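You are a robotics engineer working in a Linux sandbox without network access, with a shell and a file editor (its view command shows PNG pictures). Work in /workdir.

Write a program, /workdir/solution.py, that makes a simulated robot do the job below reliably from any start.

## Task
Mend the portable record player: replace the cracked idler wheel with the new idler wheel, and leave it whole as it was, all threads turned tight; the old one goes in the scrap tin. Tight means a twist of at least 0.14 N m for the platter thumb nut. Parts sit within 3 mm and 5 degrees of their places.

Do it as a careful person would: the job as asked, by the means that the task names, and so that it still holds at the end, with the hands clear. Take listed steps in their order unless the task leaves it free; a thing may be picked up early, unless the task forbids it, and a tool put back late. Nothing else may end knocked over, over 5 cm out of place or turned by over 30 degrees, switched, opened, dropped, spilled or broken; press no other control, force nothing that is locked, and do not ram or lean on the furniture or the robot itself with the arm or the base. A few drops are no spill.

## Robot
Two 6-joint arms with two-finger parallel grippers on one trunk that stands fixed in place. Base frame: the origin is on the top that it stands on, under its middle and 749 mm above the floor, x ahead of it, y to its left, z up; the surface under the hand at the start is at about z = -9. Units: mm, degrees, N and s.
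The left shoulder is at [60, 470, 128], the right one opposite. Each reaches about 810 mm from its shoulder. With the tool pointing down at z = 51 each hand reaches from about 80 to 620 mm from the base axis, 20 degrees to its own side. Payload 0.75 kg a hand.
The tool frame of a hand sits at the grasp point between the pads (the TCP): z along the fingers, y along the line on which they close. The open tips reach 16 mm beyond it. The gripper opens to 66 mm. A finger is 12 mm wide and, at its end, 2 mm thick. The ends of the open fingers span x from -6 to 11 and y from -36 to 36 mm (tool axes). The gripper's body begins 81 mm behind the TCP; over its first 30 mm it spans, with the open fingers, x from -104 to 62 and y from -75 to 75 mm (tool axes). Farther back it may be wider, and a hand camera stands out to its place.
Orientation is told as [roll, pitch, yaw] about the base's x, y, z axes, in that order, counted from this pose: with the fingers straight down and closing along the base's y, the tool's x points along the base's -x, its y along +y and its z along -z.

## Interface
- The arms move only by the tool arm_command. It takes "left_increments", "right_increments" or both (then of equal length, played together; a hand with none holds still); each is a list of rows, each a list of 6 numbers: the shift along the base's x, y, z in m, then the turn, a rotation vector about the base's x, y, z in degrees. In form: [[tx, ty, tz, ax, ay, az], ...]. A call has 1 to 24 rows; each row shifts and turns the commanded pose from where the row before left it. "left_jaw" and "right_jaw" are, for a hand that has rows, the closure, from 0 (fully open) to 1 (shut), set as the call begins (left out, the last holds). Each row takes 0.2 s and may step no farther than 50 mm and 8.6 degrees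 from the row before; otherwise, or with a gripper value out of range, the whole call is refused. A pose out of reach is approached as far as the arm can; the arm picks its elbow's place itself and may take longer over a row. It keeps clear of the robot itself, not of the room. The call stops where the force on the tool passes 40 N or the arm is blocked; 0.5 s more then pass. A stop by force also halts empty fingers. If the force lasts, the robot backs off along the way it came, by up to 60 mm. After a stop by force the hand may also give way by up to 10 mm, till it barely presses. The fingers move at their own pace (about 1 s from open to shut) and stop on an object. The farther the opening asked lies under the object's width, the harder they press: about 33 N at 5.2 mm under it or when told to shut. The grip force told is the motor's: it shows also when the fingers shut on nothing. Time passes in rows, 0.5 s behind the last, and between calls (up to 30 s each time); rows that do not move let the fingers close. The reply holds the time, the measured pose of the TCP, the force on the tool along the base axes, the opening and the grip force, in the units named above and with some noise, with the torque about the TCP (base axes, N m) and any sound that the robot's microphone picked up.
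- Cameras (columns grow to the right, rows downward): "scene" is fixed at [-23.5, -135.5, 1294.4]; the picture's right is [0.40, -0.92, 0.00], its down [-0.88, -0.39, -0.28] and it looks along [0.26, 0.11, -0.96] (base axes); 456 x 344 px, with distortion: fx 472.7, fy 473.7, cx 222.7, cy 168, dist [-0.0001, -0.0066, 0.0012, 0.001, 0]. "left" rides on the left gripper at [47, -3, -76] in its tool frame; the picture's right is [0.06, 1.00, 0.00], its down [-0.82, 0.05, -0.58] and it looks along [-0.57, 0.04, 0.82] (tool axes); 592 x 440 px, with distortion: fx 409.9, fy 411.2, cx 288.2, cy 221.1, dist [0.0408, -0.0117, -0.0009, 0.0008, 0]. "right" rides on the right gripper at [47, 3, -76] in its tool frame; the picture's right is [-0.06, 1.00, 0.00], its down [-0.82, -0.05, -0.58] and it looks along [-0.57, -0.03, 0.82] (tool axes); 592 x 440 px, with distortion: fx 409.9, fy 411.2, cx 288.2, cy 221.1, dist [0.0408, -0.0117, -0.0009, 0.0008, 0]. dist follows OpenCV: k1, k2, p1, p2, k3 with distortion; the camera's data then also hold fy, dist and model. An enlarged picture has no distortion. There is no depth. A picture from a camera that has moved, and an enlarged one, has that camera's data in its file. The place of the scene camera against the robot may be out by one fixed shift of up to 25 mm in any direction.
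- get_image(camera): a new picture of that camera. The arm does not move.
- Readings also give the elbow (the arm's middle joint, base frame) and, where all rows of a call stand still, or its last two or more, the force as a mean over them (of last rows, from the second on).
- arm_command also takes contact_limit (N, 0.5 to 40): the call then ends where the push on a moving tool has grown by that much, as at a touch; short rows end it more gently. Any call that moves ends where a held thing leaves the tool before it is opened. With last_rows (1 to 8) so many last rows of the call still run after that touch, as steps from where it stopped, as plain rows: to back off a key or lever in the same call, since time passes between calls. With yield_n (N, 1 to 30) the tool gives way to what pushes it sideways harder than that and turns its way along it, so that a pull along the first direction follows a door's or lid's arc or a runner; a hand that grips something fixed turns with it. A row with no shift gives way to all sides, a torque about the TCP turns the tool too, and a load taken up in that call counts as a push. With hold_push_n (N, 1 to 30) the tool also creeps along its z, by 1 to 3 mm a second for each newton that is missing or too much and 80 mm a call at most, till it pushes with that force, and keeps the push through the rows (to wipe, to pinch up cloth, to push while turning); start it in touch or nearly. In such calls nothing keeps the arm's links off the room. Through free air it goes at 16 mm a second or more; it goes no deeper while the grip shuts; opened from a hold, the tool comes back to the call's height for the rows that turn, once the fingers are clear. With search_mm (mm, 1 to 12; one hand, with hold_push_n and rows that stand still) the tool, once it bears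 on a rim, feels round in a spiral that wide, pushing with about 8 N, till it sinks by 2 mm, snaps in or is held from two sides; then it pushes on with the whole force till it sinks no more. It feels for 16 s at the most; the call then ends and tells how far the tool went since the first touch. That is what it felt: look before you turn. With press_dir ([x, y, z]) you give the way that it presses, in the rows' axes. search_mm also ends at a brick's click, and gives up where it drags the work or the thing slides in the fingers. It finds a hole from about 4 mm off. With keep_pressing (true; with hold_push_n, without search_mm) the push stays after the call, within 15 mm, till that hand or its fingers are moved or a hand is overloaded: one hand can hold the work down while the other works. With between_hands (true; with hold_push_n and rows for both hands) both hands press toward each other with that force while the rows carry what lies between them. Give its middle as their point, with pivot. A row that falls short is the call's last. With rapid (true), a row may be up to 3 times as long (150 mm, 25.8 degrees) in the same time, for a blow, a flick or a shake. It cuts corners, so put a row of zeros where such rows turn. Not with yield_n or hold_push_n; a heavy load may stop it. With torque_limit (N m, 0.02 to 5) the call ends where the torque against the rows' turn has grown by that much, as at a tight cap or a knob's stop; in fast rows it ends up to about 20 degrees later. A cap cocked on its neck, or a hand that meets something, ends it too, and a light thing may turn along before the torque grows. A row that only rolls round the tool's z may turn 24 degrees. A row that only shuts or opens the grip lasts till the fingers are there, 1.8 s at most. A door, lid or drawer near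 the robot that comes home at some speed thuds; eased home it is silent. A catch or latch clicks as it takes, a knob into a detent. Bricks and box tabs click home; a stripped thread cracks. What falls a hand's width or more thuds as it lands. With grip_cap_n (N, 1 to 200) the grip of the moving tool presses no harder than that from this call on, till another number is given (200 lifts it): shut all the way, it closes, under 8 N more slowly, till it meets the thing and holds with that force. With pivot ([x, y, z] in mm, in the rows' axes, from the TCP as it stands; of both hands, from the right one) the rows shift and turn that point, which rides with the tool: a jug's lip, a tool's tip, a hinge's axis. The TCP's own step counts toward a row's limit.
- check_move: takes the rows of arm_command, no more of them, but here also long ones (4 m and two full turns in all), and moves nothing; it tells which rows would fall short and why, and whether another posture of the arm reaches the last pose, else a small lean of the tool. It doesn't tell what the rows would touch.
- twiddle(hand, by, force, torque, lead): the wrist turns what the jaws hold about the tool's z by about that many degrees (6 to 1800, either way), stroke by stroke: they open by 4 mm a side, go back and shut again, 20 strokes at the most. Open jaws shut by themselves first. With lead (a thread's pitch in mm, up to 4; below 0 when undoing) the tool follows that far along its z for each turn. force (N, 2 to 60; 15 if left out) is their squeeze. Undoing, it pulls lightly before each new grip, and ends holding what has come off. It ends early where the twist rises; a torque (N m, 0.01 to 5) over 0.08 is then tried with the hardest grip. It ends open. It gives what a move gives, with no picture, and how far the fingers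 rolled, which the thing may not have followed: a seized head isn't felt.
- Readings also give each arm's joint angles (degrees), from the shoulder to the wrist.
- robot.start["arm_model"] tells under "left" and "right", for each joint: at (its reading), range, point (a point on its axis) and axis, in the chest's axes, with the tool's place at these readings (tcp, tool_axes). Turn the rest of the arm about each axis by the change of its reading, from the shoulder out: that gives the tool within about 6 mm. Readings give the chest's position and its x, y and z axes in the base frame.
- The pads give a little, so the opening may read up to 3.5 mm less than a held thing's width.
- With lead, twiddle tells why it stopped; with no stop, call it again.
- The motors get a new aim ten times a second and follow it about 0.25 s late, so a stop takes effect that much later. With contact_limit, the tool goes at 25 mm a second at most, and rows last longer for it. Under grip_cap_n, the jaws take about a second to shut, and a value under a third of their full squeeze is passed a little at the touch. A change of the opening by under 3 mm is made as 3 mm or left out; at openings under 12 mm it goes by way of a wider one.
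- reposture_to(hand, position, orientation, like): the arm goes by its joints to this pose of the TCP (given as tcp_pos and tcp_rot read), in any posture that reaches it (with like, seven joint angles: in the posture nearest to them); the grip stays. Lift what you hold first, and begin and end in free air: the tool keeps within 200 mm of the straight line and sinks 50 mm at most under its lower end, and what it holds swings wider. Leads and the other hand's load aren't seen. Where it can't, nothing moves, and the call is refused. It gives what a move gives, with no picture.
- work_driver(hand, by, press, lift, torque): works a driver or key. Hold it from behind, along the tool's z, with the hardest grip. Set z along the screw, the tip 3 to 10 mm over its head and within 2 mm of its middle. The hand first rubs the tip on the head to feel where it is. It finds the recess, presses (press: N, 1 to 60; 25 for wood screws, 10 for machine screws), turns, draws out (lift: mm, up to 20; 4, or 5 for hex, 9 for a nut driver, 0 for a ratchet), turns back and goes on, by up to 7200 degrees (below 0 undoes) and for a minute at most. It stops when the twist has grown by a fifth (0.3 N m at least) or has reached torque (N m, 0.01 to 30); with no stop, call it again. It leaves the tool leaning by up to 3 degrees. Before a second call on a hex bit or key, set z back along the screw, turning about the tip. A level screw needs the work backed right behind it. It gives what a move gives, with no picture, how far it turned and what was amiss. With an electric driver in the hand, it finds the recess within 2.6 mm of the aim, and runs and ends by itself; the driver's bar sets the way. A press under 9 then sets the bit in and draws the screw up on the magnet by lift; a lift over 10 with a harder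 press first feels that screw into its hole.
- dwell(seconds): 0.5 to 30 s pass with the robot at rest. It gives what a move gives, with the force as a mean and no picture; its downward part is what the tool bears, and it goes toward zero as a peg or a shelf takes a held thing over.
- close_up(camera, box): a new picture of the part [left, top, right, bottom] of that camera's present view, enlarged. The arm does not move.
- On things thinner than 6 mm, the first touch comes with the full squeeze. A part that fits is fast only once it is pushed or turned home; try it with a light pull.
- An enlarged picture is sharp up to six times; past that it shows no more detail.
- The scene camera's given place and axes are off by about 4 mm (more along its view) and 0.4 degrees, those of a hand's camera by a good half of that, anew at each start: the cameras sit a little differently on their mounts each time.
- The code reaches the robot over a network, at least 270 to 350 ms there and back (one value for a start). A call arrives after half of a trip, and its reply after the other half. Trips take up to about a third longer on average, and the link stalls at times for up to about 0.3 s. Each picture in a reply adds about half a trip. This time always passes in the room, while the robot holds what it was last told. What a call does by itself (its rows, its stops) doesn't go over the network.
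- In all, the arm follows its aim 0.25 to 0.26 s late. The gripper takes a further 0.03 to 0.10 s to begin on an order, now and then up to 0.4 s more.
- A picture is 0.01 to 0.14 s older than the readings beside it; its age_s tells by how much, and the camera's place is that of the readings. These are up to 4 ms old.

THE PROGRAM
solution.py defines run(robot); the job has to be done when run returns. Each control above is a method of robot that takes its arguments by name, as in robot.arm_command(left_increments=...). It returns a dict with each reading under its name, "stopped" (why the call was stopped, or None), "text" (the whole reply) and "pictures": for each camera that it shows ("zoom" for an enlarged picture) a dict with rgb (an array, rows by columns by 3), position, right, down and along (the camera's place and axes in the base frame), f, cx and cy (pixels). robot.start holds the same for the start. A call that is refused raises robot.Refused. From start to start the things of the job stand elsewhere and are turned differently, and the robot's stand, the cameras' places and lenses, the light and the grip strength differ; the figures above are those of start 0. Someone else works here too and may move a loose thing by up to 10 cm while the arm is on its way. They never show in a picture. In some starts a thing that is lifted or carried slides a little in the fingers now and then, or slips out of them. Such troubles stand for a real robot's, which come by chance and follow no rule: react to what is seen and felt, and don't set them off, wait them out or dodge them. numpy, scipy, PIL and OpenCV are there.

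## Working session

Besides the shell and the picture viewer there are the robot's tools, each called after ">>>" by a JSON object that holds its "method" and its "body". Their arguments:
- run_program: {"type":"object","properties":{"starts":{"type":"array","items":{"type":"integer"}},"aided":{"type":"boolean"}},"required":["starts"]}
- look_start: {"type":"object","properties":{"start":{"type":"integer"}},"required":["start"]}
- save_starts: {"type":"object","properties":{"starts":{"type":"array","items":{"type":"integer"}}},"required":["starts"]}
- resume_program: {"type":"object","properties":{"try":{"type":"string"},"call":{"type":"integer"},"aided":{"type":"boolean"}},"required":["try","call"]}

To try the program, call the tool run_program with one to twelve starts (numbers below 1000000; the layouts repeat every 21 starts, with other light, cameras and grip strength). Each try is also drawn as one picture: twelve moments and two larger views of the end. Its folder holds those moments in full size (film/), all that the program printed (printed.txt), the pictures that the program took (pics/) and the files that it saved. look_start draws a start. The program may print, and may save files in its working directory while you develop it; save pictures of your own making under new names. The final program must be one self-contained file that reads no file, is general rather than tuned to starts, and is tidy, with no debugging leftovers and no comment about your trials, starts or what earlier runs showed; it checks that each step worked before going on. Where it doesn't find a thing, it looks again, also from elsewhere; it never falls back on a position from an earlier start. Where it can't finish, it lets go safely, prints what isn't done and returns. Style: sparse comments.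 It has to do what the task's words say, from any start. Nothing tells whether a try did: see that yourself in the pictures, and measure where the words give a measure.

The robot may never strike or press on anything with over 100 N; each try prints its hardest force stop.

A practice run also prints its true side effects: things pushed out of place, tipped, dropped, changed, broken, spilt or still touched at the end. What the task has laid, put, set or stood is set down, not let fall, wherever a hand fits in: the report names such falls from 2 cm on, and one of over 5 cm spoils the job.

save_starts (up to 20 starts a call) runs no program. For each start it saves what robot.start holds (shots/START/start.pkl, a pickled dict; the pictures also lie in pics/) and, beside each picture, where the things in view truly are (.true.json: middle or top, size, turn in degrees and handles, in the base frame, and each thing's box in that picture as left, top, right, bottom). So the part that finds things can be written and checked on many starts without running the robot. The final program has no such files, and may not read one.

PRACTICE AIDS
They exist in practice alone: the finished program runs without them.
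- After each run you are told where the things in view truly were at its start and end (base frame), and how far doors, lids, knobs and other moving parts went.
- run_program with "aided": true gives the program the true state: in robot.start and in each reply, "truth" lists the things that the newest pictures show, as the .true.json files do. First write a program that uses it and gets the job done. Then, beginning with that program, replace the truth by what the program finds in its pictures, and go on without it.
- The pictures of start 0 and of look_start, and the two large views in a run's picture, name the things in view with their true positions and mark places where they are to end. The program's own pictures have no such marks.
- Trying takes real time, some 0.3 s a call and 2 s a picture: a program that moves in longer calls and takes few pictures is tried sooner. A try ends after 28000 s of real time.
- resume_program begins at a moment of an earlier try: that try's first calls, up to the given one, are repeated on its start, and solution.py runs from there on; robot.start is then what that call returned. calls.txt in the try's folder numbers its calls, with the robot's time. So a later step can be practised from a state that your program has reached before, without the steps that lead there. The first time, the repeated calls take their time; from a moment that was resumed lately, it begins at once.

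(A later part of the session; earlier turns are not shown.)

```bash
cd /workdir && sed -n 1,420p solution.py
```

```text
"""Replaces the idler wheel of the portable record player.

Lengths are in mm. Poses are 4x4 matrices in the base frame, corrected by a calibration
that both hand cameras make on the platter's rings. A part's origin is the middle of its foot.
"""
import contextlib
import copy
import itertools

import cv2
import numpy as np
from scipy.ndimage import gaussian_filter1d
from scipy.optimize import least_squares
from scipy.spatial.transform import Rotation

UP = np.array([0.0, 0.0, 1.0])
DOWN = np.diag([-1.0, 1.0, -1.0])
OPEN = 66.0
TIP = 16.0


class Trouble(Exception):
    """A step did not work out."""


class Stopped(Trouble):
    """The robot cut a move short."""


class Askew(Trouble):
    """The held part does not show where it should."""


# ---------------------------------------------------------------- geometry

def turn(vector):
    return cv2.Rodrigues(np.asarray(vector, float))[0]


def turn_of(R):
    return Rotation.from_matrix(R).as_rotvec()


def pose(p=(0, 0, 0), R=np.eye(3)):
    T = np.eye(4)
    T[:3, :3], T[:3, 3] = R, p
    return T


def inverse(T):
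    return pose(-T[:3, :3].T @ T[:3, 3], T[:3, :3].T)


def apply(T, points):
    return np.asarray(points) @ T[:3, :3].T + T[:3, 3]


def shifted(T, shift):
    return pose(T[:3, 3] + shift, T[:3, :3])


def unit(v):
    v = np.asarray(v, float)
    return v / np.maximum(np.linalg.norm(v, axis=-1, keepdims=True), 1e-9)


def apart(a, b):
    return float(np.hypot(a[0] - b[0], a[1] - b[1]))


def tilt(T):
    return float(np.degrees(np.arccos(np.clip(T[2, 2], -1, 1))))


def tipping(axis):
    """The least turn that brings the vertical onto the axis."""
    return turn(unit(np.cross(UP, axis)) * np.arccos(np.clip(axis[2], -1, 1)))


def aim(yaw, lean=0.0):
    """Tool axes with the fingers down, leaning toward the heading yaw."""
    return Rotation.from_euler("yz", [-lean, yaw], degrees=True).as_matrix() @ DOWN


def grid(*axes):
    return np.stack(np.meshgrid(*axes), -1).reshape(-1, len(axes)).astype(float)


# ---------------------------------------------------------------- pictures

GREY, GOLD, YELLOW, BLUE = range(4)
BEIGE = np.float32([188, 175, 141])
LAYERS = np.float32([[0.33, 0.33, 0.33], [0.5, 0.5, -1.3], [0.5, 0.5, -0.6], [-0.3, 0, 1.2]])


class View:
    """A picture, brought to a standard brightness, with its lens and the camera's pose."""

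    def __init__(self, picture):
        rgb = np.float32(picture["rgb"])
        self.rgb = rgb * np.float32(BEIGE[1] / max(np.percentile(rgb[::4, ::4, 1], 85), 10))
        self.layers = self.rgb @ LAYERS.T
        self.free = np.ones(self.rgb.shape[:2], np.float32)
        self.f = np.array([picture["f"], picture.get("fy", picture["f"])])
        self.c = np.array([picture["cx"], picture["cy"]])
        self.dist = np.array(picture.get("dist", np.zeros(5)), float)
        axes = np.array([picture["right"], picture["down"], picture["along"]]).T
        self.T = pose(picture["position"], Rotation.from_matrix(axes).as_matrix())

    def pixels(self, points):
        P = apply(inverse(self.T), points)
        depth = np.maximum(P[..., 2], 1.0)
        x, y = P[..., 0] / depth, P[..., 1] / depth
        k1, k2, p1, p2, k3 = self.dist
        r = np.minimum(x * x + y * y, 1.5)
        g = 1 + r * (k1 + r * (k2 + r * k3)) + np.clip(2 * (p1 * y + p2 * x), -0.1, 0.1)
        return np.stack([x * g + p2 * r, y * g + p1 * r], -1) * self.f + self.c

    def rays(self, uv):
        K = np.array([[self.f[0], 0, self.c[0]], [0, self.f[1], self.c[1]], [0, 0, 1]])
        n = cv2.undistortPoints(np.asarray(uv, float).reshape(-1, 1, 2), K, self.dist)[:, 0]
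        return unit(np.c_[n, np.ones(len(n))]) @ self.T[:3, :3].T

    def scale(self, point):
        return self.f[0] / max(apply(inverse(self.T), point)[2], 30.0)

    def read(self, image, points):
        return sample(image, self.pixels(points))

    def sees(self, points):
        return self.read(self.free, points) > 0.99

    def blue(self, points):
        colour = self.read(self.rgb, points)
        return np.clip((colour[..., 2] / (colour[..., 0] + 4) - 1) / 0.15, -1, 1)

    def blue_share(self, points):
        seen = self.sees(points)
        return np.sum(self.blue(points)[seen] > 0) / max(seen.sum(), 1)

    def beige(self, points):
        colour = self.read(self.rgb, points) / BEIGE
        return (colour.min(-1) > 0.55) & (colour.min(-1) > 0.8 * colour.max(-1))

    def hide(self, corners):
        hull = cv2.convexHull(np.clip(self.pixels(corners), -2e4, 2e4).astype(np.int32))
        cv2.fillConvexPoly(self.free, hull, 0)


def sample(image, uv):
    flat = uv.reshape(-1, 2).astype(np.float32)
    rows = np.resize(flat, (len(flat) // 1024 + 1, 1024, 2))
    values = cv2.remap(image, rows, None, cv2.INTER_LINEAR).reshape(-1, *image.shape[2:])
    return values[:len(flat)].reshape(uv.shape[:-1] + image.shape[2:])


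def ring(radius, z=0.0, count=48):
    a = np.arange(count) * 2 * np.pi / count
    return np.c_[radius * np.cos(a), radius * np.sin(a), np.full(count, z)]


def edge_rows(points, outward, along, layer, sign):
    """Edge samples; sign tells whether the layer grows (+1) or falls (-1) outward."""
    return np.hstack([np.broadcast_to(c, (len(points), np.shape(c)[-1]))
                      for c in (points, outward, along, [layer, sign])])


class Turned:
    """The visible edges of a turned part."""

    def __init__(self, circles, walls=(), solids=(), rough=0.2):
        self.circles, self.walls, self.solids, self.rough = circles, walls, solids, rough

    def edges(self, eye):
        rows = []
        for radius, z, layer, sign in self.circles:
            out = ring(1.0, count=48 if radius > 8 else 20)
            rows.append(edge_rows(out * radius + UP * z, out, np.cross(UP, out), layer, sign))
        for radius, low, high, layer, sign in self.walls:
            out = ring(1.0, count=48 if radius > 8 else 20)
            for z, face_shows in ((low, eye[2] < low), (high, eye[2] > high)):
                rim = out[(out @ eye > radius) != face_shows]
                rows.append(edge_rows(rim * radius + UP * z, rim, np.cross(UP, rim), layer, sign))
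            off_axis = np.hypot(eye[0], eye[1])
            for side in (-1, 1) if off_axis > 1.5 * radius else ():
                a = np.arctan2(eye[1], eye[0]) + side * np.arccos(radius / off_axis)
                out = np.array([np.cos(a), np.sin(a), 0])
                line = out * radius + np.outer(np.arange(low + 1, high, 2.0), UP)
                rows.append(edge_rows(line, out, UP, layer, sign))
        rows = np.vstack(rows)
        for radius, low, high in self.solids:
            P, ray = rows[:, :3], eye - rows[:, :3]
            enter, leave = np.sort((np.array([[low + 0.1], [high - 0.1]]) - P[:, 2]) / ray[:, 2], 0)
            nearest = -np.sum(P[:, :2] * ray[:, :2], 1) / (np.sum(ray[:, :2] ** 2, 1) + 1e-9)
            t = np.clip(nearest, np.maximum(enter, 0), leave)
            inside = np.hypot(*(P + t[:, None] * ray)[:, :2].T) < radius - 0.03
            rows = rows[~(inside & (leave > 0))]
        return rows


def contrast(view, shape, T, shifts, width):
    """How well the shape's edges show in the picture at each of the shifted places."""
    if len(shifts) > 4000:
        return np.concatenate([contrast(view, shape, T, half, width) for half in np.array_split(shifts, 2)])
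    E = shape.edges(apply(inverse(T), view.T[:3, 3]))
    E = E[np.linspace(0, len(E) - 1, min(len(E), 70)).astype(int)]
    outer, inner = (view.pixels(apply(T, E[:, :3] + side * width * E[:, 3:6]) + shifts[:, None])
                    for side in (1, -1))
    step = sample(view.layers, outer) - sample(view.layers, inner)
    step = step[:, np.arange(len(E)), E[:, 9].astype(int)] * E[:, 10]
    return (np.tanh(step / 25) * sample(view.free, outer) * sample(view.free, inner)).mean(1)


def edge_offsets(view, uv, normal, E, span):
    t = np.arange(-span - 3, span + 3.01, 0.5)
    line = uv[:, None] + normal[:, None] * t[:, None]
    i = np.arange(len(E))
    profile = sample(view.layers, line)[i, :, E[:, 9].astype(int)] * E[:, 10:11]
    slope = gaussian_filter1d(profile, 1.6, axis=1, order=1) * 2
    k = np.argmax(slope[:, 5:-5], 1) + 5
    a, b, c = slope[i, k - 1], slope[i, k], slope[i, k + 1]
    seen = sample(view.free, line[:, [2, len(t) // 2, -3]]).min(1) > 0.99
    found = seen & (b >= a) & (b >= c) & (b > 2.0)
    return t[k] + found * 0.25 * (a - c) / np.minimum(a - 2 * b + c, -1e-6), found, seen


def fit(view, shape, T, search=4.0, height=0.02, slant=0.02):
    """Fits a shape's pose to a picture, and gives the share of its edges that agree.

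    search, height and slant tell how far it may be off sideways, in height and in degrees.
    """
    start = T
    pitch = max(0.8, 1.2 / view.scale(T[:3, 3]))
    if search:
        span = np.arange(-search, search + 0.01, pitch)
        sight = unit(view.T[:3, 3] - T[:3, 3])
        depths = np.linspace(-height, height, 2 * int(min(height / 2.5, 5)) + 1) * (height >= 2.5)
        shifts = grid(span, span, depths) @ np.array([[1, 0, 0], [0, 1, 0], sight])
        T = shifted(T, shifts[np.argmax(contrast(view, shape, T, shifts, 1.2 * pitch))])
    scale = view.scale(T[:3, 3])
    share = 0.0
    for span in (2.0, 1.5, 1.0, 0.6, 0.4):
        span = max(span * scale, 1.5 + span)
        E = shape.edges(apply(inverse(T), view.T[:3, 3]))
        uv, out, ahead = (view.pixels(apply(T, E[:, :3] + 0.1 * d)) for d in (0, E[:, 3:6], E[:, 6:9]))
        normal = unit(ahead - uv)[:, ::-1] * [1, -1]
        normal *= np.sign(np.sum((out - uv) * normal, 1))[:, None]
        offset, found, seen = edge_offsets(view, uv, normal, E, span)
        if found.sum() < 10:
            return T, 0.0

        def moved(x):
            return pose(T[:3, 3] + x[:3], T[:3, :3] @ turn([x[3] / 50, x[4] / 50, 0]))

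        def misfit(x):
            U = moved(x)
            gap = np.sum((view.pixels(apply(U, E[:, :3])) - uv) * normal, 1) - offset
            return gap + x[5] * E[:, 10]

        x = np.zeros(6)
        for _ in range(3):
            weight = found / np.sqrt(1 + (misfit(x) / (0.25 * span)) ** 2)

            def residual(y):
                U = moved(y)
                return np.r_[misfit(y) * weight / 1.5, (U[2, 3] - start[2, 3]) / height,
                             np.degrees(U[:3, 2] - start[:3, 2]) / slant, y[5] / 0.3, y[:2] / 20]

            r = residual(x)
            J = np.array([(residual(x + 0.01 * e) - r) / 0.01 for e in np.eye(6)]).T
            x -= np.linalg.lstsq(J, r, rcond=None)[0]
        agree = found & (np.abs(misfit(x)) < max(0.7, shape.rough * scale))
        share = agree.sum() / max(seen.sum(), 0.45 * len(E))
        T = moved(x)
    return T, share


def peaks(places, score, least, count):
    best = []
    while len(best) < count and np.any(score > least):
        best.append(places[np.argmax(score)])
        score = score * (np.linalg.norm(places - best[-1], axis=1) > 15)
    return best


def scan(view, shape, places, count=4):
    """The few of the places where the shape shows best."""
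    places = places[view.sees(places)]
    score = np.zeros(len(places))
    tiles = (places // 70) @ [1, 100, 10000]
    for tile in np.unique(tiles):
        chosen = tiles == tile
        middle = places[chosen].mean(0)
        score[chosen] = contrast(view, shape, pose(middle), places[chosen] - middle, 2.5)
    return peaks(places, score, 0.15, count)


def patches(view, mask, places, radius, count):
    """The few of the places that show deepest in the mask, by the radius at least."""
    depth = view.read(cv2.distanceTransform(np.uint8(mask * view.free), cv2.DIST_L2, 5), places)
    return peaks(places, depth * np.linalg.norm(places - view.T[:3, 3], axis=1) / view.f[0], radius, count)


def circle_poses(view, uv, radius, z):
    """Poses of a part whose circle of this radius, z above its foot, would show at the pixels."""
    rays = view.rays(uv)
    frame = tipping(unit(rays.mean(0)))
    local = rays @ frame
    middle, (a, b), angle = cv2.fitEllipse(np.float32(1000 * local[:, :2] / local[:, 2:]))
    R = turn(UP * np.radians(angle))[:2, :2]
    onto_circle = np.diag([2 / max(a, 1), 2 / max(b, 1)]) @ R.T @ np.c_[1000 * np.eye(2), np.negative(middle)]
    (low, mid, high), axes = np.linalg.eigh(np.nan_to_num(onto_circle.T @ onto_circle) - np.outer(UP, UP))
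    if not low < 0 < mid:
        return
    ahead, across = frame @ axes[:, 0] * np.sign(axes[2, 0]), frame @ axes[:, 2]
    g, h = np.sqrt([(high - mid) / (high - low), (mid - low) / (high - low)])
    for side in (-1, 1):
        centre = radius / np.sqrt(-low * high) * (side * low * g * across + high * h * ahead)
        axis = -side * g * across - h * ahead
        yield pose(view.T[:3, 3] + centre - z * axis, tipping(axis))


def slanted_poses(view, shape, mask, radii, z):
    """Poses of the shape that fit the mask's round patches, the best first."""
    outlines = cv2.findContours(np.uint8(mask), cv2.RETR_LIST, cv2.CHAIN_APPROX_NONE)[0]
    free = cv2.erode(view.free, np.ones((5, 5)), borderValue=0)
    outlines = [uv[:, 0][free[uv[:, 0, 1], uv[:, 0, 0]] > 0] for uv in outlines]
    poses = [T for uv in sorted(outlines, key=len)[-40:] if len(uv) > 40
             for radius in radii for T in circle_poses(view, uv, radius, z)
             if tilt(T) < 80 and np.linalg.norm((T - view.T)[:3, 3]) < 500]
    return sorted(poses, key=lambda T: -contrast(view, shape, T, np.zeros((1, 3)), 2.0)[0])

# ---------------------------------------------------------------- arms

JOINTS = [0, 1, 3, 4, 5, 6]
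REACH = 598.0
UPPER_ARM = 306.0


def finger(side, opening, lengths, margin=0.0):
    """Corners of a finger's side that faces the camera, in the tool frame, at these distances from its tip."""
    return np.array([[x, side * (opening / 2 + y), TIP - length] for length in lengths
                     for x in (-1.4 - 0.166 * length - margin, 8.4 + 0.25 * length + margin)
                     for y in (-margin / 2, 1.2 + 0.29 * length + margin)])


def hand(opening):
    """Points round the fingers and under the gripper's body, in the tool frame."""
    fingers = [[3 + x * min(5 + 0.38 * back, 27), side * (opening / 2 + y * min(1.5 + 0.46 * back, 24)), TIP - back]
               for back in (0, 5, 12, 20, 27, 36, 48, 59, 85) for side in (-1, 1)
               for x, y in ((-0.75, 0), (0.75, 0), (-1, 1), (0, 1), (1, 1))]
    return np.vstack([fingers, grid([35, 62], [-12, 12], [-68]),
                      grid(np.linspace(-104, 62, 9), np.linspace(-75, 75, 9), [-81])])


class Fingertips:
    """The outline of the fingertips as the hand's camera sees it."""

    def __init__(self, opening):
        rows = []
        for side in (-1, 1):
            corners = finger(side, opening, np.arange(22)).reshape(-1, 4, 3)
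            far, near, end = corners[2:, 0], corners[2:, 3], np.linspace(corners[0, 0], corners[0, 2], 10)[1:-1]
            for line, outward in ((far, [0, -side, 0]), (near, [1, 0, 0]), (end, [0, -side, 0])):
                rows.append(edge_rows(line, outward, unit(line[1] - line[0]), GREY, 1))
        self.rows, self.rough = np.vstack(rows), 0.2

    def edges(self, _eye):
        return self.rows


class Arm:
    """One arm. Its joints are soft, so each is commanded ahead by its friction band."""

    def __init__(self, robot, side):
        self.robot, self.side, self.reply = robot, side, robot.start
        model = robot.start["arm_model"][side]
        chest = np.round(robot.start["chest position"])
        self.zero = np.radians(model["at"])[JOINTS]
        self.points = np.array(model["point"])[JOINTS] + chest
        self.axes = unit(np.array(model["axis"])[JOINTS])
        self.tool = pose(model["tcp"] + chest, Rotation.from_matrix(np.transpose(model["tool_axes"])).as_matrix())
        self.shoulder = self.points[1]
        self.wrist = apply(inverse(self.tool), self.points[4])
        self.home = pose(self.shoulder * [1, 0.9, 1] + [315, 0, 70], DOWN)
        self.given_mount = inverse(self.tool) @ View(robot.start["pictures"][side]).T
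        self.mount, self.offset = self.given_mount, np.zeros(6)
        self.q, self.load = self.zero, 0.0
        self.anchor()

    def reading(self, name):
        return self.reply[f"{self.side}_{name}"]

    @property
    def pose(self):
        return self.forward(self.q + self.offset)[0]

    @property
    def tcp(self):
        return self.pose[:3, 3]

    def bearing(self, point):
        return np.degrees(np.arctan2(*(point[:2] - self.shoulder[:2])[::-1]))

    def stretch(self, T):
        return np.linalg.norm(apply(T, self.wrist) - self.shoulder)

    def cramped(self, T):
        """Tells whether the elbow would swing back behind the shoulder, where there is no room."""
        return np.linalg.norm(apply(T, self.wrist) - self.shoulder - UP * UPPER_ARM) < 0.93 * UPPER_ARM

    def within_reach(self, T, pivot, reach=REACH):
        """The pose, leant about the pivot as far as is needed to reach it."""
        R = turn(unit(np.cross(UP, self.shoulder - pivot)) * np.radians(0.5))
        lean = pose(pivot - R @ pivot, R)
        for _ in range(90):
            if self.stretch(T) > reach:
                T = lean @ T
            elif self.cramped(T):
                T = inverse(lean) @ T
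```

View /workdir/pics/m.png

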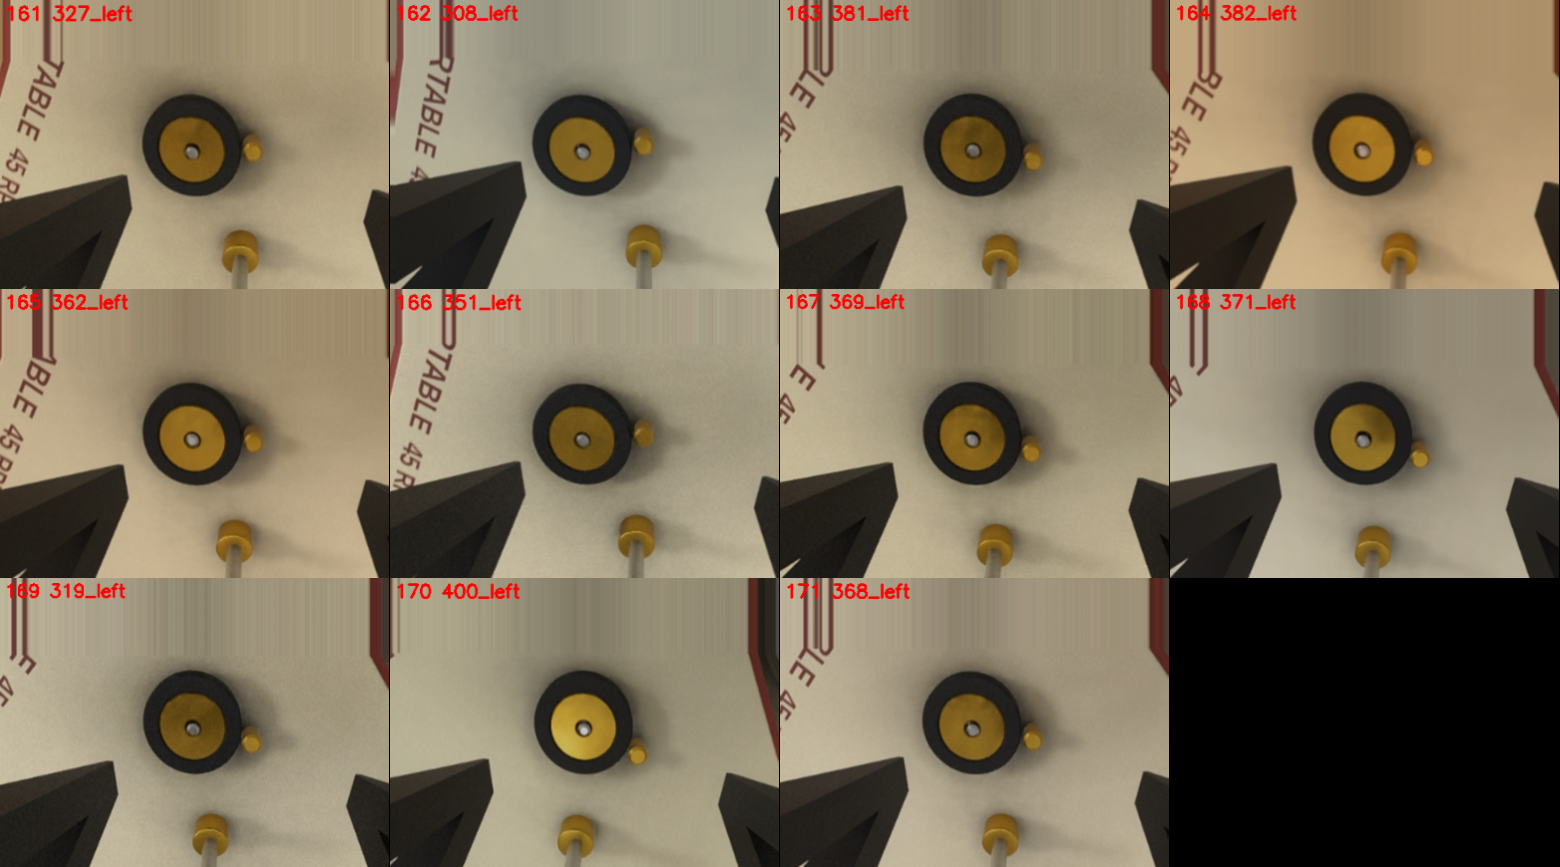

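```bash
cd /workdir && sed -n 420,960p solution.py
```

```text
                T = inverse(lean) @ T
        return T

    def forward(self, q):
        T, axes, points = np.eye(4), [], []
        for axis, point, angle in zip(self.axes, self.points, q - self.zero):
            axes.append(T[:3, :3] @ axis)
            points.append(apply(T, point))
            R = turn(axis * angle)
            T = T @ pose(point - R @ point, R)
        T = T @ self.tool
        return T, np.hstack([np.cross(axes, T[:3, 3] - np.array(points)), np.array(axes) * 300]).T

    def solve(self, goal, q):
        for _ in range(60):
            T, J = self.forward(q)
            error = np.r_[goal[:3, 3] - T[:3, 3], turn_of(goal[:3, :3] @ T[:3, :3].T) * 300]
            if np.abs(error).max() < 0.002:
                break
            step = np.linalg.solve(J.T @ J + 4 * np.eye(6), J.T @ error)
            q = q + step * min(1.0, 0.4 / np.abs(step).max())
        return q

    def joints_for(self, goal, near=None):
        """Joint readings that put the tool at the goal."""
        if self.stretch(goal) > REACH + 4:
            raise Trouble(f"the {self.side} hand cannot reach there")
        if near is None:
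            bearing = np.radians(self.bearing(apply(goal, self.wrist)))
            roll = (np.arctan2(-goal[0, 1], goal[1, 1]) - bearing + np.pi) % (2 * np.pi) - np.pi
            near = np.array([bearing * self.axes[0, 2], 0.4, 1.1, 0, 1.5, roll * self.axes[5, 2]])
        return self.solve(goal, near + self.offset) - self.offset

    def way_to(self, goal, step):
        """Joint readings along the straight line to the goal."""
        start, end = self.pose, self.joints_for(goal)
        count = int(max(np.linalg.norm(goal[:3, 3] - start[:3, 3]) / step, np.abs(end - self.q)[3:].sum() / 0.2))
        for _ in range(8):
            count += 1 + count // 4
            parts = np.linspace(0, 1, count + 1)
            turns = [self.forward(self.q + self.offset + part * (end - self.q))[0][:3, :3] for part in parts]
            if max(np.linalg.norm(turn_of(A @ B.T)) for A, B in zip(turns, turns[1:])) < 0.11:
                break
        way = [self.q]
        for part, R in zip(parts[1:], turns[1:]):
            way.append(self.joints_for(pose(start[:3, 3] + part * (goal - start)[:3, 3], R), way[-1]))
        return way[1:]

    def band(self, q):
        """How far a command must lie below or above each joint before it moves."""
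        sag = 0.65 + apart(self.forward(q)[0][:3, 3], self.shoulder) * 0.0037 * (1 + self.load)
        return np.radians([[-0.17, -sag, -0.65, -0.2, -0.3, -0.25], [0.17, -0.25, 0.15, 0.2, 0.3, 0.25]])

    def note(self, reply):
        self.reply = reply
        R = Rotation.from_euler("xyz", self.reading("tcp_rot"), degrees=True).as_matrix() @ DOWN
        self.q = self.solve(pose(self.reading("tcp_pos"), R), np.radians(self.reading("joint angles"))[JOINTS])

    def anchor(self):
        """Makes the commanded pose known, as it is not at first or after a stop."""
        self.command = self.q + self.band(self.q).mean(0)
        T = self.forward(self.command)[0]
        angles = Rotation.from_matrix(T[:3, :3] @ DOWN).as_euler("xyz", degrees=True)
        try:
            self.note(self.robot.reposture_to(
                hand=self.side, position=T[:3, 3].tolist(), orientation=angles.tolist(),
                like=np.insert(np.degrees(self.command), 2, 0).tolist()))
        except self.robot.Refused:
            self.command = self.q

    def send(self, commands, **options):
        """Plays joint commands as rows."""
        poses = [self.forward(q)[0] for q in [self.command, *commands]]
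        rows = [np.r_[(B - A)[:3, 3] / 1000, np.degrees(turn_of(B[:3, :3] @ A[:3, :3].T))].tolist()
                for A, B in zip(poses, poses[1:])]
        for first in range(0, len(rows), 24):
            options[f"{self.side}_increments"] = rows[first:first + 24]
            try:
                self.note(self.robot.arm_command(**options))
                why = self.reply["stopped"] or "out of reach" in self.reply["text"] and "out of reach"
            except self.robot.Refused as refusal:
                why = refusal
            if why:
                self.anchor()
                raise Stopped(f"the {self.side} hand was stopped: {why}")
        self.command = commands[-1]

    def jaws(self, width, force=200):
        self.send([self.command] * 4, **{f"{self.side}_jaw": 1 - width / OPEN, "grip_cap_n": force})
        return self.reading("opening")

    def move(self, goal, step=35.0, tolerance=20.0):
        commands, last, lead = [], self.q, self.command - self.q
        for q in self.way_to(self.within_reach(goal, goal[:3, 3]), step):
            low, high = self.band(q)
            moving = np.abs(q - last) > np.radians(0.04)
            wanted = np.where(moving, np.where(q > last, high, low), lead)
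            if np.abs(wanted - lead).sum() > np.radians(1.8):
                commands.append(last + lead + 0.85 * (wanted - lead))
            last, lead = np.where(moving, q, last), wanted
            commands.append(last + lead)
        self.send(commands)
        if np.linalg.norm(self.tcp - goal[:3, 3]) > tolerance:
            raise Trouble(f"the {self.side} hand was held back")

    def rise(self, height):
        self.move(shifted(self.pose, UP * height), step=8.0, tolerance=8 + height / 10)

    def creep(self, point):
        """One small step toward a point."""
        shift = (point - self.tcp) * [0.7, 0.7, 1.0]
        J = self.forward(self.q + self.offset)[1]
        change = np.linalg.solve(J.T @ J + 25 * np.eye(6), J.T @ np.r_[shift, 0, 0, 0])
        self.send(np.linspace(self.command, self.command + change, int(np.linalg.norm(shift) / 4) + 2)[1:])

    def settle(self, point, tolerance):
        for _ in range(7):
            over = self.tcp[2] - point[2]
            if apart(self.tcp, point) < tolerance and over < 1.5 or over < -1.5:
                break
            self.creep(np.r_[point[:2], min(point[2], self.tcp[2])])

    def lower(self, point, step=2.0):
        """Goes down to the point or till the tool bears on something; gives the height left."""
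        free = np.clip(self.reading("ft_force")[2], 4.5, 8.0)
        for _ in range(40):
            left = self.tcp[2] - point[2]
            if left < 0.7:
                break
            self.creep(point + UP * max(left - step, -0.3))
            if self.tcp[2] - point[2] > left - step / 2 and self.reading("ft_force")[2] > free + 4:
                break
        return self.tcp[2] - point[2]

    def relax(self):
        self.send([self.q + self.band(self.q).mean(0)])

    @property
    def roll(self):
        """The wrist's commanded roll in degrees, counted anticlockwise from above."""
        return np.degrees(self.command[5]) * np.sign(self.axes[5, 2])

    def rolled(self, angle):
        return np.r_[self.command[:5], np.radians(angle) * np.sign(self.axes[5, 2])]

    def roll_to(self, angle, step=20.0, **options):
        count = int(abs(angle - self.roll) / step) + 1
        self.send(np.linspace(self.command, self.rolled(angle), count + 1)[1:], **options)

    def twist(self, angle):
        """Rolls to the angle and gives the torque that resists a clockwise turn there."""
        self.send([self.rolled(angle)] * 5)
        return self.reading("ft_torque")[2]

    def tug(self):
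        """Pulls up with a few newtons. Far out, friction alone can trip the force limit."""
        for _ in range(3):
            command = self.q + self.band(self.q).mean(0)
            command[1:3] = (self.q + self.band(self.q)[0])[1:3]
            command[1] -= np.radians(0.0022 * apart(self.tcp, self.shoulder))
            with contextlib.suppress(Stopped):
                return self.send([(self.command + command) / 2, command, command])

    def look(self):
        view = View(self.robot.get_image(camera=self.side)["pictures"][self.side])
        self.q = self.solve(view.T @ inverse(self.given_mount), self.q)
        view.T = self.pose @ self.mount
        for side in (-1, 1):
            view.hide(apply(self.pose, finger(side, self.reading("opening"), [-1.0, 62], 1.2)))
        return view


def calibrate(sightings, tips, centre):
    """Fits joint offsets and camera mounts so that all sightings of the level platter agree."""
    arms = list(sightings)

    def mount(arm, p):
        return arm.given_mount @ pose(p[6:9], turn(np.radians(p[9:])))

    def residual(x):
        rows = [x[:3] / 40]
        for arm, p in zip(arms, x[3:].reshape(-1, 12)):
            for q, seen in sightings[arm]:
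                T = arm.forward(q + np.radians(p[:6]))[0] @ mount(arm, p) @ seen
                rows += [(T[:3, 3] - centre - x[:3]) / 0.3, np.degrees(T[:2, 2]) / 0.07]
            if arm in tips:
                rows.append((apply(mount(arm, p), tips[arm]) - [0, 0, TIP]) / 0.3)
            rows.append(p / [1.2, 0.5, 0.5, 2.5, 2.5, 2, 1.5, 1.5, 2.5, 0.2, 0.2, 0.2])
        return np.concatenate(rows)

    x = least_squares(residual, np.zeros(3 + 12 * len(arms)), max_nfev=8).x
    for arm, p in zip(arms, x[3:].reshape(-1, 12)):
        arm.offset, arm.mount = np.radians(p[:6]), mount(arm, p)
    return centre + x[:3]


# ---------------------------------------------------------------- the things

# Heights above the board, and places in the player's frame, whose origin is under the spindle.
TIN_FLOOR, TIN_RIM, DECK, SEAT = 4, 22, 65, 68
TONEARM_TOP, NUT_SEAT, THREAD_START, SPINDLE_TOP = 98, 99, 105, 108
CASE = np.array([[-105, -123], [175, 107]])
TONEARM = np.array([[[130, 20], [143, 95]], [[122, 56], [149, 81]], [[133, -58], [147, 20]], [[120, -94], [147, -58]]])
TIN = np.array([[-55, -42.5], [55, 42.5]])
POST = np.array([-29.9, -46.25, SEAT])
CAPSTAN = np.array([-45.0, -26.6, DECK])

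TABLE = np.array([[70, -600], [540, 600]])

PLATTER_SHAPE = Turned([(inner + wider, 16.5, GREY, sign) for inner in (27, 41, 55, 67)
                        for wider, sign in ((0, -1), (9, 1))], solids=[(19, 16, 30)])
NUT_SHAPE = Turned([], [(12.75, 1.0, 13.1, GOLD, -1)], rough=0.3)
WHEEL_SHAPE = Turned([(13.26, 7.8, YELLOW, -1)], [(19.92, 0.5, 7.6, BLUE, 1)])
CRACKED_SHAPE = Turned(WHEEL_SHAPE.circles, WHEEL_SHAPE.walls, rough=0.35)
COLLAR_SHAPE = Turned([], [(8.65, 0.3, 13.7, GOLD, -1)], [(4, 14, 43)])
CAPSTAN_SHAPE = Turned([], [(3.85, 0.3, 11.3, GOLD, -1)])


class Part:
    """A loose part, known by a sure share of its edges.

    The fingers close on it from gape to width, with their tips pinch above its foot.
    """

    def __init__(self, name, shape, radius, height, width, gape, pinch, ahead=3.0, load=0.0, sure=0.52):
        self.name, self.shape, self.radius, self.height, self.sure = name, shape, radius, height, sure
        self.width, self.gape, self.pinch, self.ahead, self.load = width, gape, pinch, ahead, load
        self.T, self.failed_grasps = None, []

    @property
    def place(self):
        return self.T[:3, 3]

    def middle(self, T):
        return apply(T, UP * self.height / 2)

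    def outline(self):
        foot = [ring(self.radius * share, count=24) for share in (0.2, 0.4, 0.6, 0.8, 1.0)]
        return np.vstack([*foot, ring(self.radius, self.height, 24)])

    def grasp(self, T, R):
        """The pose in which a tool with the axes R pinches the part at T."""
        tips = apply(T, UP * (self.pinch + 6 * abs(R[:, 0] @ T[:3, 2]))) - UP * 4 * (1 - T[2, 2] ** 2)
        return pose(tips - R @ [self.ahead, 0, TIP], R)


def within(box, points, margin=0.0):
    return np.all((points[..., :2] > box[0] - margin) & (points[..., :2] < box[1] + margin), -1)


def near(points, place, radius):
    return np.linalg.norm(points[..., :2] - place[:2], axis=-1) < radius


def facing(view, T):
    """How squarely the picture shows the foot of a part at T."""
    return unit(T[:3, 3] - view.T[:3, 3]) @ T[:3, 2] * view.sees(T[:3, 3])


def mounted_platter(view, *guesses):
    """The pose of the platter on the player as an uncalibrated camera sees it, or None."""
    scans = (scan(view, PLATTER_SHAPE, grid(range(120, 560, 3), range(-500, 500, 3), [SEAT + z]), 2)
             for z in (5, -12, 22))
    for place in itertools.chain(guesses, itertools.chain.from_iterable(scans)):
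        T, share = fit(view, PLATTER_SHAPE, pose(place), 6.0, 25.0, 6.0)
        if share > 0.55:
            return T
    return None


class Scene:
    """Where the things were last seen."""

    def __init__(self):
        self.player = self.tin = None
        self.platter = Part("platter", PLATTER_SHAPE, 80, 16.5, 37.0, 53.0, 19.0, load=0.3)
        self.nut = Part("thumb nut", NUT_SHAPE, 13, 14, 24.5, 34.0, 4.0, ahead=0.0, sure=0.66)
        self.old = Part("cracked wheel", CRACKED_SHAPE, 20, 8, 38.6, 53.0, 0.5)
        self.new = Part("new wheel", WHEEL_SHAPE, 20, 8, 38.6, 53.0, 0.5)
        self.parts = [self.platter, self.nut, self.old, self.new]

    @property
    def level(self):
        return self.player[2, 3]

    def on_spindle(self, height):
        return apply(self.player, UP * height)

    def ground(self, points, part=None):
        """The points, brought to the height of the surface that the part would lie on."""
        z = self.level + DECK * within(CASE, apply(inverse(self.player), points))
        if self.tin is not None:
            z = z + TIN_FLOOR * within(TIN, apply(inverse(self.tin), points))
        if part is not self.platter:
            face = apply(self.platter.T, UP * self.platter.height)
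            aside, axis = points[..., :2] - face[:2], self.platter.T[:3, 2]
            above = -aside @ axis[:2] / axis[2]
            covered = np.sum(aside ** 2, -1) + above ** 2 < self.platter.radius ** 2
            z = np.where(covered, np.maximum(z, face[2] + above), z)
        return np.concatenate([points[..., :2], np.asarray(z)[..., None]], -1)

    def heights(self, points, part=None):
        """The top of whatever stands at the points, other than the part."""
        P = apply(inverse(self.player), points)
        tops = [(near(P, UP, 9), SPINDLE_TOP), (near(P, CAPSTAN, 5), SEAT + 10), (near(P, POST, 6), SEAT + 10),
                *((within(box, P), TONEARM_TOP) for box in TONEARM)]
        if self.tin is not None:
            P = apply(inverse(self.tin), points)
            tops.append((within(TIN, P, 2) & ~within(TIN, P, -5), TIN_RIM))
        for other in self.parts:
            if other is not part and other.T is not None:
                top = other.place[2] - self.level + max(other.height, other.pinch + 11)
                tops.append((near(points, other.place, other.width / 2 + 1), top))
        z = self.ground(points, part)[..., 2]
        for inside, top in tops:
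            z = np.where(inside, np.maximum(z, self.level + top), z)
        return z

    def clearance(self, points, margin, part=None):
        """How high the lowest of the points is over the things within the margin round it."""
        spread = points[:, None] + np.vstack([ring(margin, count=8), ring(margin / 2, count=4), [0, 0, 0]])
        return np.min(spread[..., 2] - self.heights(spread, part))

    def follow(self, part, view, least=0.47):
        """Tells whether the part still lies where it was, and notes its exact pose."""
        flat = tilt(part.T) < 8
        guess, height, reach = pose(part.place) if flat else part.T, 8.0, 8.0
        if part is self.nut:  # too small for its distance to show
            below = self.ground(part.place) - part.place
            guess, height, reach = shifted(guess, below * (abs(below[2]) < 4)), 0.3 if flat else 2.0, 5.0
        T, share = fit(view, part.shape, guess, 5.0, height, 0.3 if flat else 2.0)
        if share < least or apart(T[:3, 3], part.place) > reach:
            return False
        part.T = T
        return True

    def guesses(self, part, view):
        """Rough poses of the part: lying flat anywhere, leaning on something or tumbled."""
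        places = self.ground(grid(*(range(low, high, 3) for low, high in TABLE.T), [0]), part)
        places = places[np.linalg.norm(places - view.T[:3, 3], axis=1) < 480]
        yield from map(pose, scan(view, part.shape, places))
        grey = view.layers[..., GREY]
        brass = view.layers[..., GOLD] > 0.5 * grey + 5
        if part is self.platter:
            grooves = cv2.blur(grey, (3, 3)) < 0.95 * cv2.blur(grey, (31, 31))
            yield from slanted_poses(view, part.shape, grooves, (36, 41, 50, 55, 64), part.height)[:3]
        elif part is self.nut:
            places[:, 2] = np.minimum(self.heights(places, part), places[:, 2] + 16) + 11
            axes = unit(np.vstack([UP, ring(1, 1.4, 6), ring(1, 0.3, 9)]))
            for place, axis in itertools.product(patches(view, brass, places, 4.0, 4), axes):
                yield pose(place - axis * part.height / 2, tipping(axis))
        else:
            yield from slanted_poses(view, part.shape, brass, [13.3], part.height)[:3]

    def may_lie(self, part, T):
        """Tells whether the part would rest on something there, in no other part's place."""
        middle = part.middle(T)
        others = [other.middle(other.T) for other in self.parts if other is not part and other.T is not None]
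        return (within(TABLE, middle) and middle[2] > self.ground(middle, part)[2] - 4
                and self.clearance(apply(T, part.outline()), 3.0, part) < 10
                and np.linalg.norm(others - middle, axis=1).min() > 8)

    def right_colours(self, part, view, T):
        """Checks for brass, and tells the wheels apart: the cracked tyre is brown."""
        def colour(points):
            seen = view.sees(points)
            return np.median(view.read(view.rgb, points[seen] if seen.any() else points), 0)

        brass, tyre = (colour(apply(T, ring(radius, 7.5))) for radius in (9, 17))
        if part in (self.old, self.new) and (tyre[0] - tyre[2] / 2 > 46) != (part is self.old):
            return False
        return part is self.platter or brass[2] < 0.5 * brass[0]

    def by_bore(self, views, T):
        """The nut's pose, turned over if its bore shows that it lies the other way round."""
        if apart(self.nut.middle(T), self.on_spindle(0)) < 3:
            return pose(self.nut.middle(T) - UP * self.nut.height / 2)
        turned = T @ pose(UP * self.nut.height, DOWN)
        view, U = max(itertools.product(views, (T, turned)), key=lambda pair: facing(*pair))
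        bore, face = (view.read(view.rgb, apply(U, ring(radius)))[:, 0] for radius in (2.5, 6.0))
        bored = np.mean(np.abs(bore - face) / (bore + face + 10)) > 0.07
        return T if bored == (U is T) else turned

    def spot(self, part, views, guess=None):
        """The pose of the part that fits the pictures best, however it lies, or None."""
        most, best = part.sure, None
        for view in views:
            for T in itertools.chain([] if guess is None else [guess], self.guesses(part, view)):
                T, share = fit(view, part.shape, T, 5.0, 10.0, 20.0)
                if share > 0.5 and self.may_lie(part, T) and self.right_colours(part, view, T):
                    shares = [share] + [fit(other, part.shape, T, 2, 2, 2)[1] for other in views if other is not view]
                    score = np.average(sorted(shares), weights=np.arange(len(views)) + 0.5)
                    if score > most:
                        most, best = score, T
        return self.by_bore(views, best) if part is self.nut and best is not None else best

    def spot_tin(self, view):
        """Notes the blue tin's pose if it shows, and gives the share of it that does."""
        xs, ys = np.arange(30, 600, 3), np.arange(-600, 600, 3)
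        points = grid(xs, ys, [self.level + TIN_RIM / 2]).reshape(len(ys), len(xs), 3)
        evidence = np.float32(view.blue(points) * view.sees(points))
        patch = grid(range(-90, 91, 3), range(-90, 91, 3), [0]).reshape(61, 61, 3)
        best = 0.0, None
        for yaw in np.radians(np.arange(0, 180, 4)):
            R = turn(UP * yaw)
            depth = np.min(TIN[1] - np.abs(patch @ R)[..., :2], -1)
            kernel = np.float32(np.clip(depth / 8, -1, 1) * (depth > -16))
            score = cv2.filter2D(np.maximum(evidence, 0), -1, kernel, borderType=cv2.BORDER_CONSTANT)
            score += cv2.filter2D(np.minimum(evidence, 0), -1, np.maximum(kernel, 0), borderType=cv2.BORDER_CONSTANT)
            share = score.max() / np.maximum(kernel, 0).sum()
            if share > best[0]:
                best = share, pose(points.reshape(-1, 3)[np.argmax(score)] - UP * TIN_RIM / 2, R)
        if best[0] > 0.25:
            self.tin = best[1]
        return best[0]

    def tin_is_there(self, view):
        return view.blue_share(apply(self.tin, grid(range(-45, 46, 3), range(-33, 34, 3), [TIN_FLOOR]))) > 0.85

    def lies_in_tin(self, part, view):
        points = apply(inverse(self.tin) @ part.T, part.outline())
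        low = points[points[:, 2] < TIN_RIM - 8]
        return (len(low) > 0 and within(TIN, low.mean(0), -4)
                and view.blue_share(apply(part.T, ring(part.radius + 6, part.height / 2))) > 0.4)

    def spot_case(self, views, centre):
        """Finds the player's heading by the red rim round its deck."""
        corners = np.array([[CASE[i, 0], CASE[j, 1], DECK] for i, j in ((0, 0), (1, 0), (1, 1), (0, 1), (0, 0))])
        rim = np.vstack([np.linspace(a, b, 30) for a, b in zip(corners, corners[1:])])
        inward = np.repeat(np.cross(UP, unit(np.diff(corners, axis=0))), 30, 0)
        strips = rim + np.array([-3, -1.5, 0, 1.5, 3, 4.5, 9, 12])[:, None, None] * inward
        poses = [pose(centre - UP * SEAT, turn(UP * yaw)) for yaw in np.radians(np.arange(0, 360, 0.5))]
        points = np.array([apply(T, strips) for T in poses])
        score = 0.0
        for view in views:
            red, green, _ = np.moveaxis(view.read(view.rgb, points), -1, 0)
            redness = np.clip((red - green) / (red + 10) - 0.25, 0, 0.2) * view.sees(points)
            score = score + (redness[:, :6].max(1) - redness[:, 6:].max(1)).sum(1)
        self.player = poses[np.argmax(gaussian_filter1d(score, 2, mode="wrap"))]

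    def spot_works(self, view):
        """Places the open player exactly, by the spindle's collar and the capstan."""
        collar, share = fit(view, COLLAR_SHAPE, pose(self.on_spindle(DECK)), 25.0, 0.5)
        moved = shifted(self.player, (collar[:3, 3] - self.player[:3, 3]) * [1, 1, 0])
        capstan, other = fit(view, CAPSTAN_SHAPE, pose(apply(moved, CAPSTAN)), 8.0, 0.3)
        if min(share, other) < 0.55:
            return False
        x, y, _ = (capstan - collar)[:3, 3]
        self.player = pose(moved[:3, 3], turn(UP * (np.arctan2(y, x) - np.arctan2(CAPSTAN[1], CAPSTAN[0]))))
        return True



# ---------------------------------------------------------------- looking

class Looker:
    """Moves the hand cameras about to find the things."""

    def __init__(self, robot):
        self.robot = robot
        self.arms = [Arm(robot, side) for side in ("left", "right")]
        self.scene = Scene()
        self.held = self.hold = None

    def nearest(self, point):
        return min(self.arms, key=lambda arm: apart(arm.shoulder, point))

    def use(self, arm):
        """Sends the other arm home."""
        for other in self.arms:
            if other is not arm and np.linalg.norm(other.tcp - other.home[:3, 3]) > 30:
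                self.arm = other
                self.travel(other.home)
        if self.arm is not arm:
            self.arm = arm
            arm.anchor()

    def room(self, T):
        """How high the hand and what it holds would be over the things at this pose."""
        if self.scene.player is None:
            return np.inf
        points = apply(T, hand(self.arm.reading("opening")))
        if self.held:
            points = np.vstack([points, apply(T @ self.hold, self.held.outline())])
        return min(self.scene.clearance(points, 12.0, self.held), points[:, 2].min() - self.scene.level - 12)

    def travel(self, goal):
        """Goes to the goal, over whatever stands in the way."""
        arm = self.arm
        goal = arm.within_reach(goal, goal[:3, 3])
        cruise = -np.inf
        for q in arm.way_to(goal, 15.0):
            T = arm.forward(q + arm.offset)[0]
            room = self.room(T)
            if room < 9:
                cruise = max(cruise, T[2, 3] + 13 - room)
        for T in (arm.pose, goal):
            if T[2, 3] < cruise - 2:
                arm.move(shifted(T, UP * (cruise - T[2, 3])))
        arm.move(goal)

    def look(self):
        view = self.arm.look()
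        if self.held:
            radius = self.held.radius + 3
            view.hide(apply(self.arm.pose @ self.hold, np.vstack([ring(radius), ring(radius, self.held.height)])))
        return view

    def look_at(self, point, distance, swing=0.0, lean=0.0, sight=24.0):
        """Takes a picture with the point that far beyond the TCP, sight degrees off the tool's axis."""
        arm = self.arm
        if not self.held and arm.reading("opening") < OPEN - 3:
            arm.jaws(OPEN)
        R = aim(arm.bearing(point) + swing, lean)
        eye = arm.mount[:3, 3]
        target = np.array([eye[0] - (distance - eye[2]) * np.tan(np.radians(sight)), 0, distance])
        goal = arm.within_reach(pose(point - R @ target, R), point, REACH - 20)
        self.travel(shifted(goal, UP * max(0, 15 - self.room(goal))))
        return self.look()

    def overviews(self, around):
        """Pictures from high up, first of the given place and then of the whole table."""
        places = sorted(grid([230, 400], range(-400, 401, 160), [0]), key=lambda place: apart(place, around))
        for place, swing in [(around, 0), (around, 60), *zip(places, itertools.cycle((-20, 20)))]:
            self.use(self.nearest(place))
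            yield self.look_at(self.scene.ground(np.array(place, float)), 190, swing, sight=30.0)

    def locate(self, part, arm=None):
        """Finds the part and gives a picture of it from close by."""
        def close_look(place, swing=0.0, sight=24.0):
            self.use(arm if arm and apart(arm.shoulder, place) < 660 else self.nearest(place))
            return self.look_at(place, 55 + part.radius, swing, sight=sight)

        scene = self.scene
        views = [] if part.T is None else [close_look(part.place)]
        if views and tilt(part.T) < 8 and scene.follow(part, views[0], part.sure):
            return views[0]
        for view in itertools.chain(views, self.overviews(part.place if views else self.beside_player())):
            T = scene.spot(part, [view], part.T)
            if T is not None:
```

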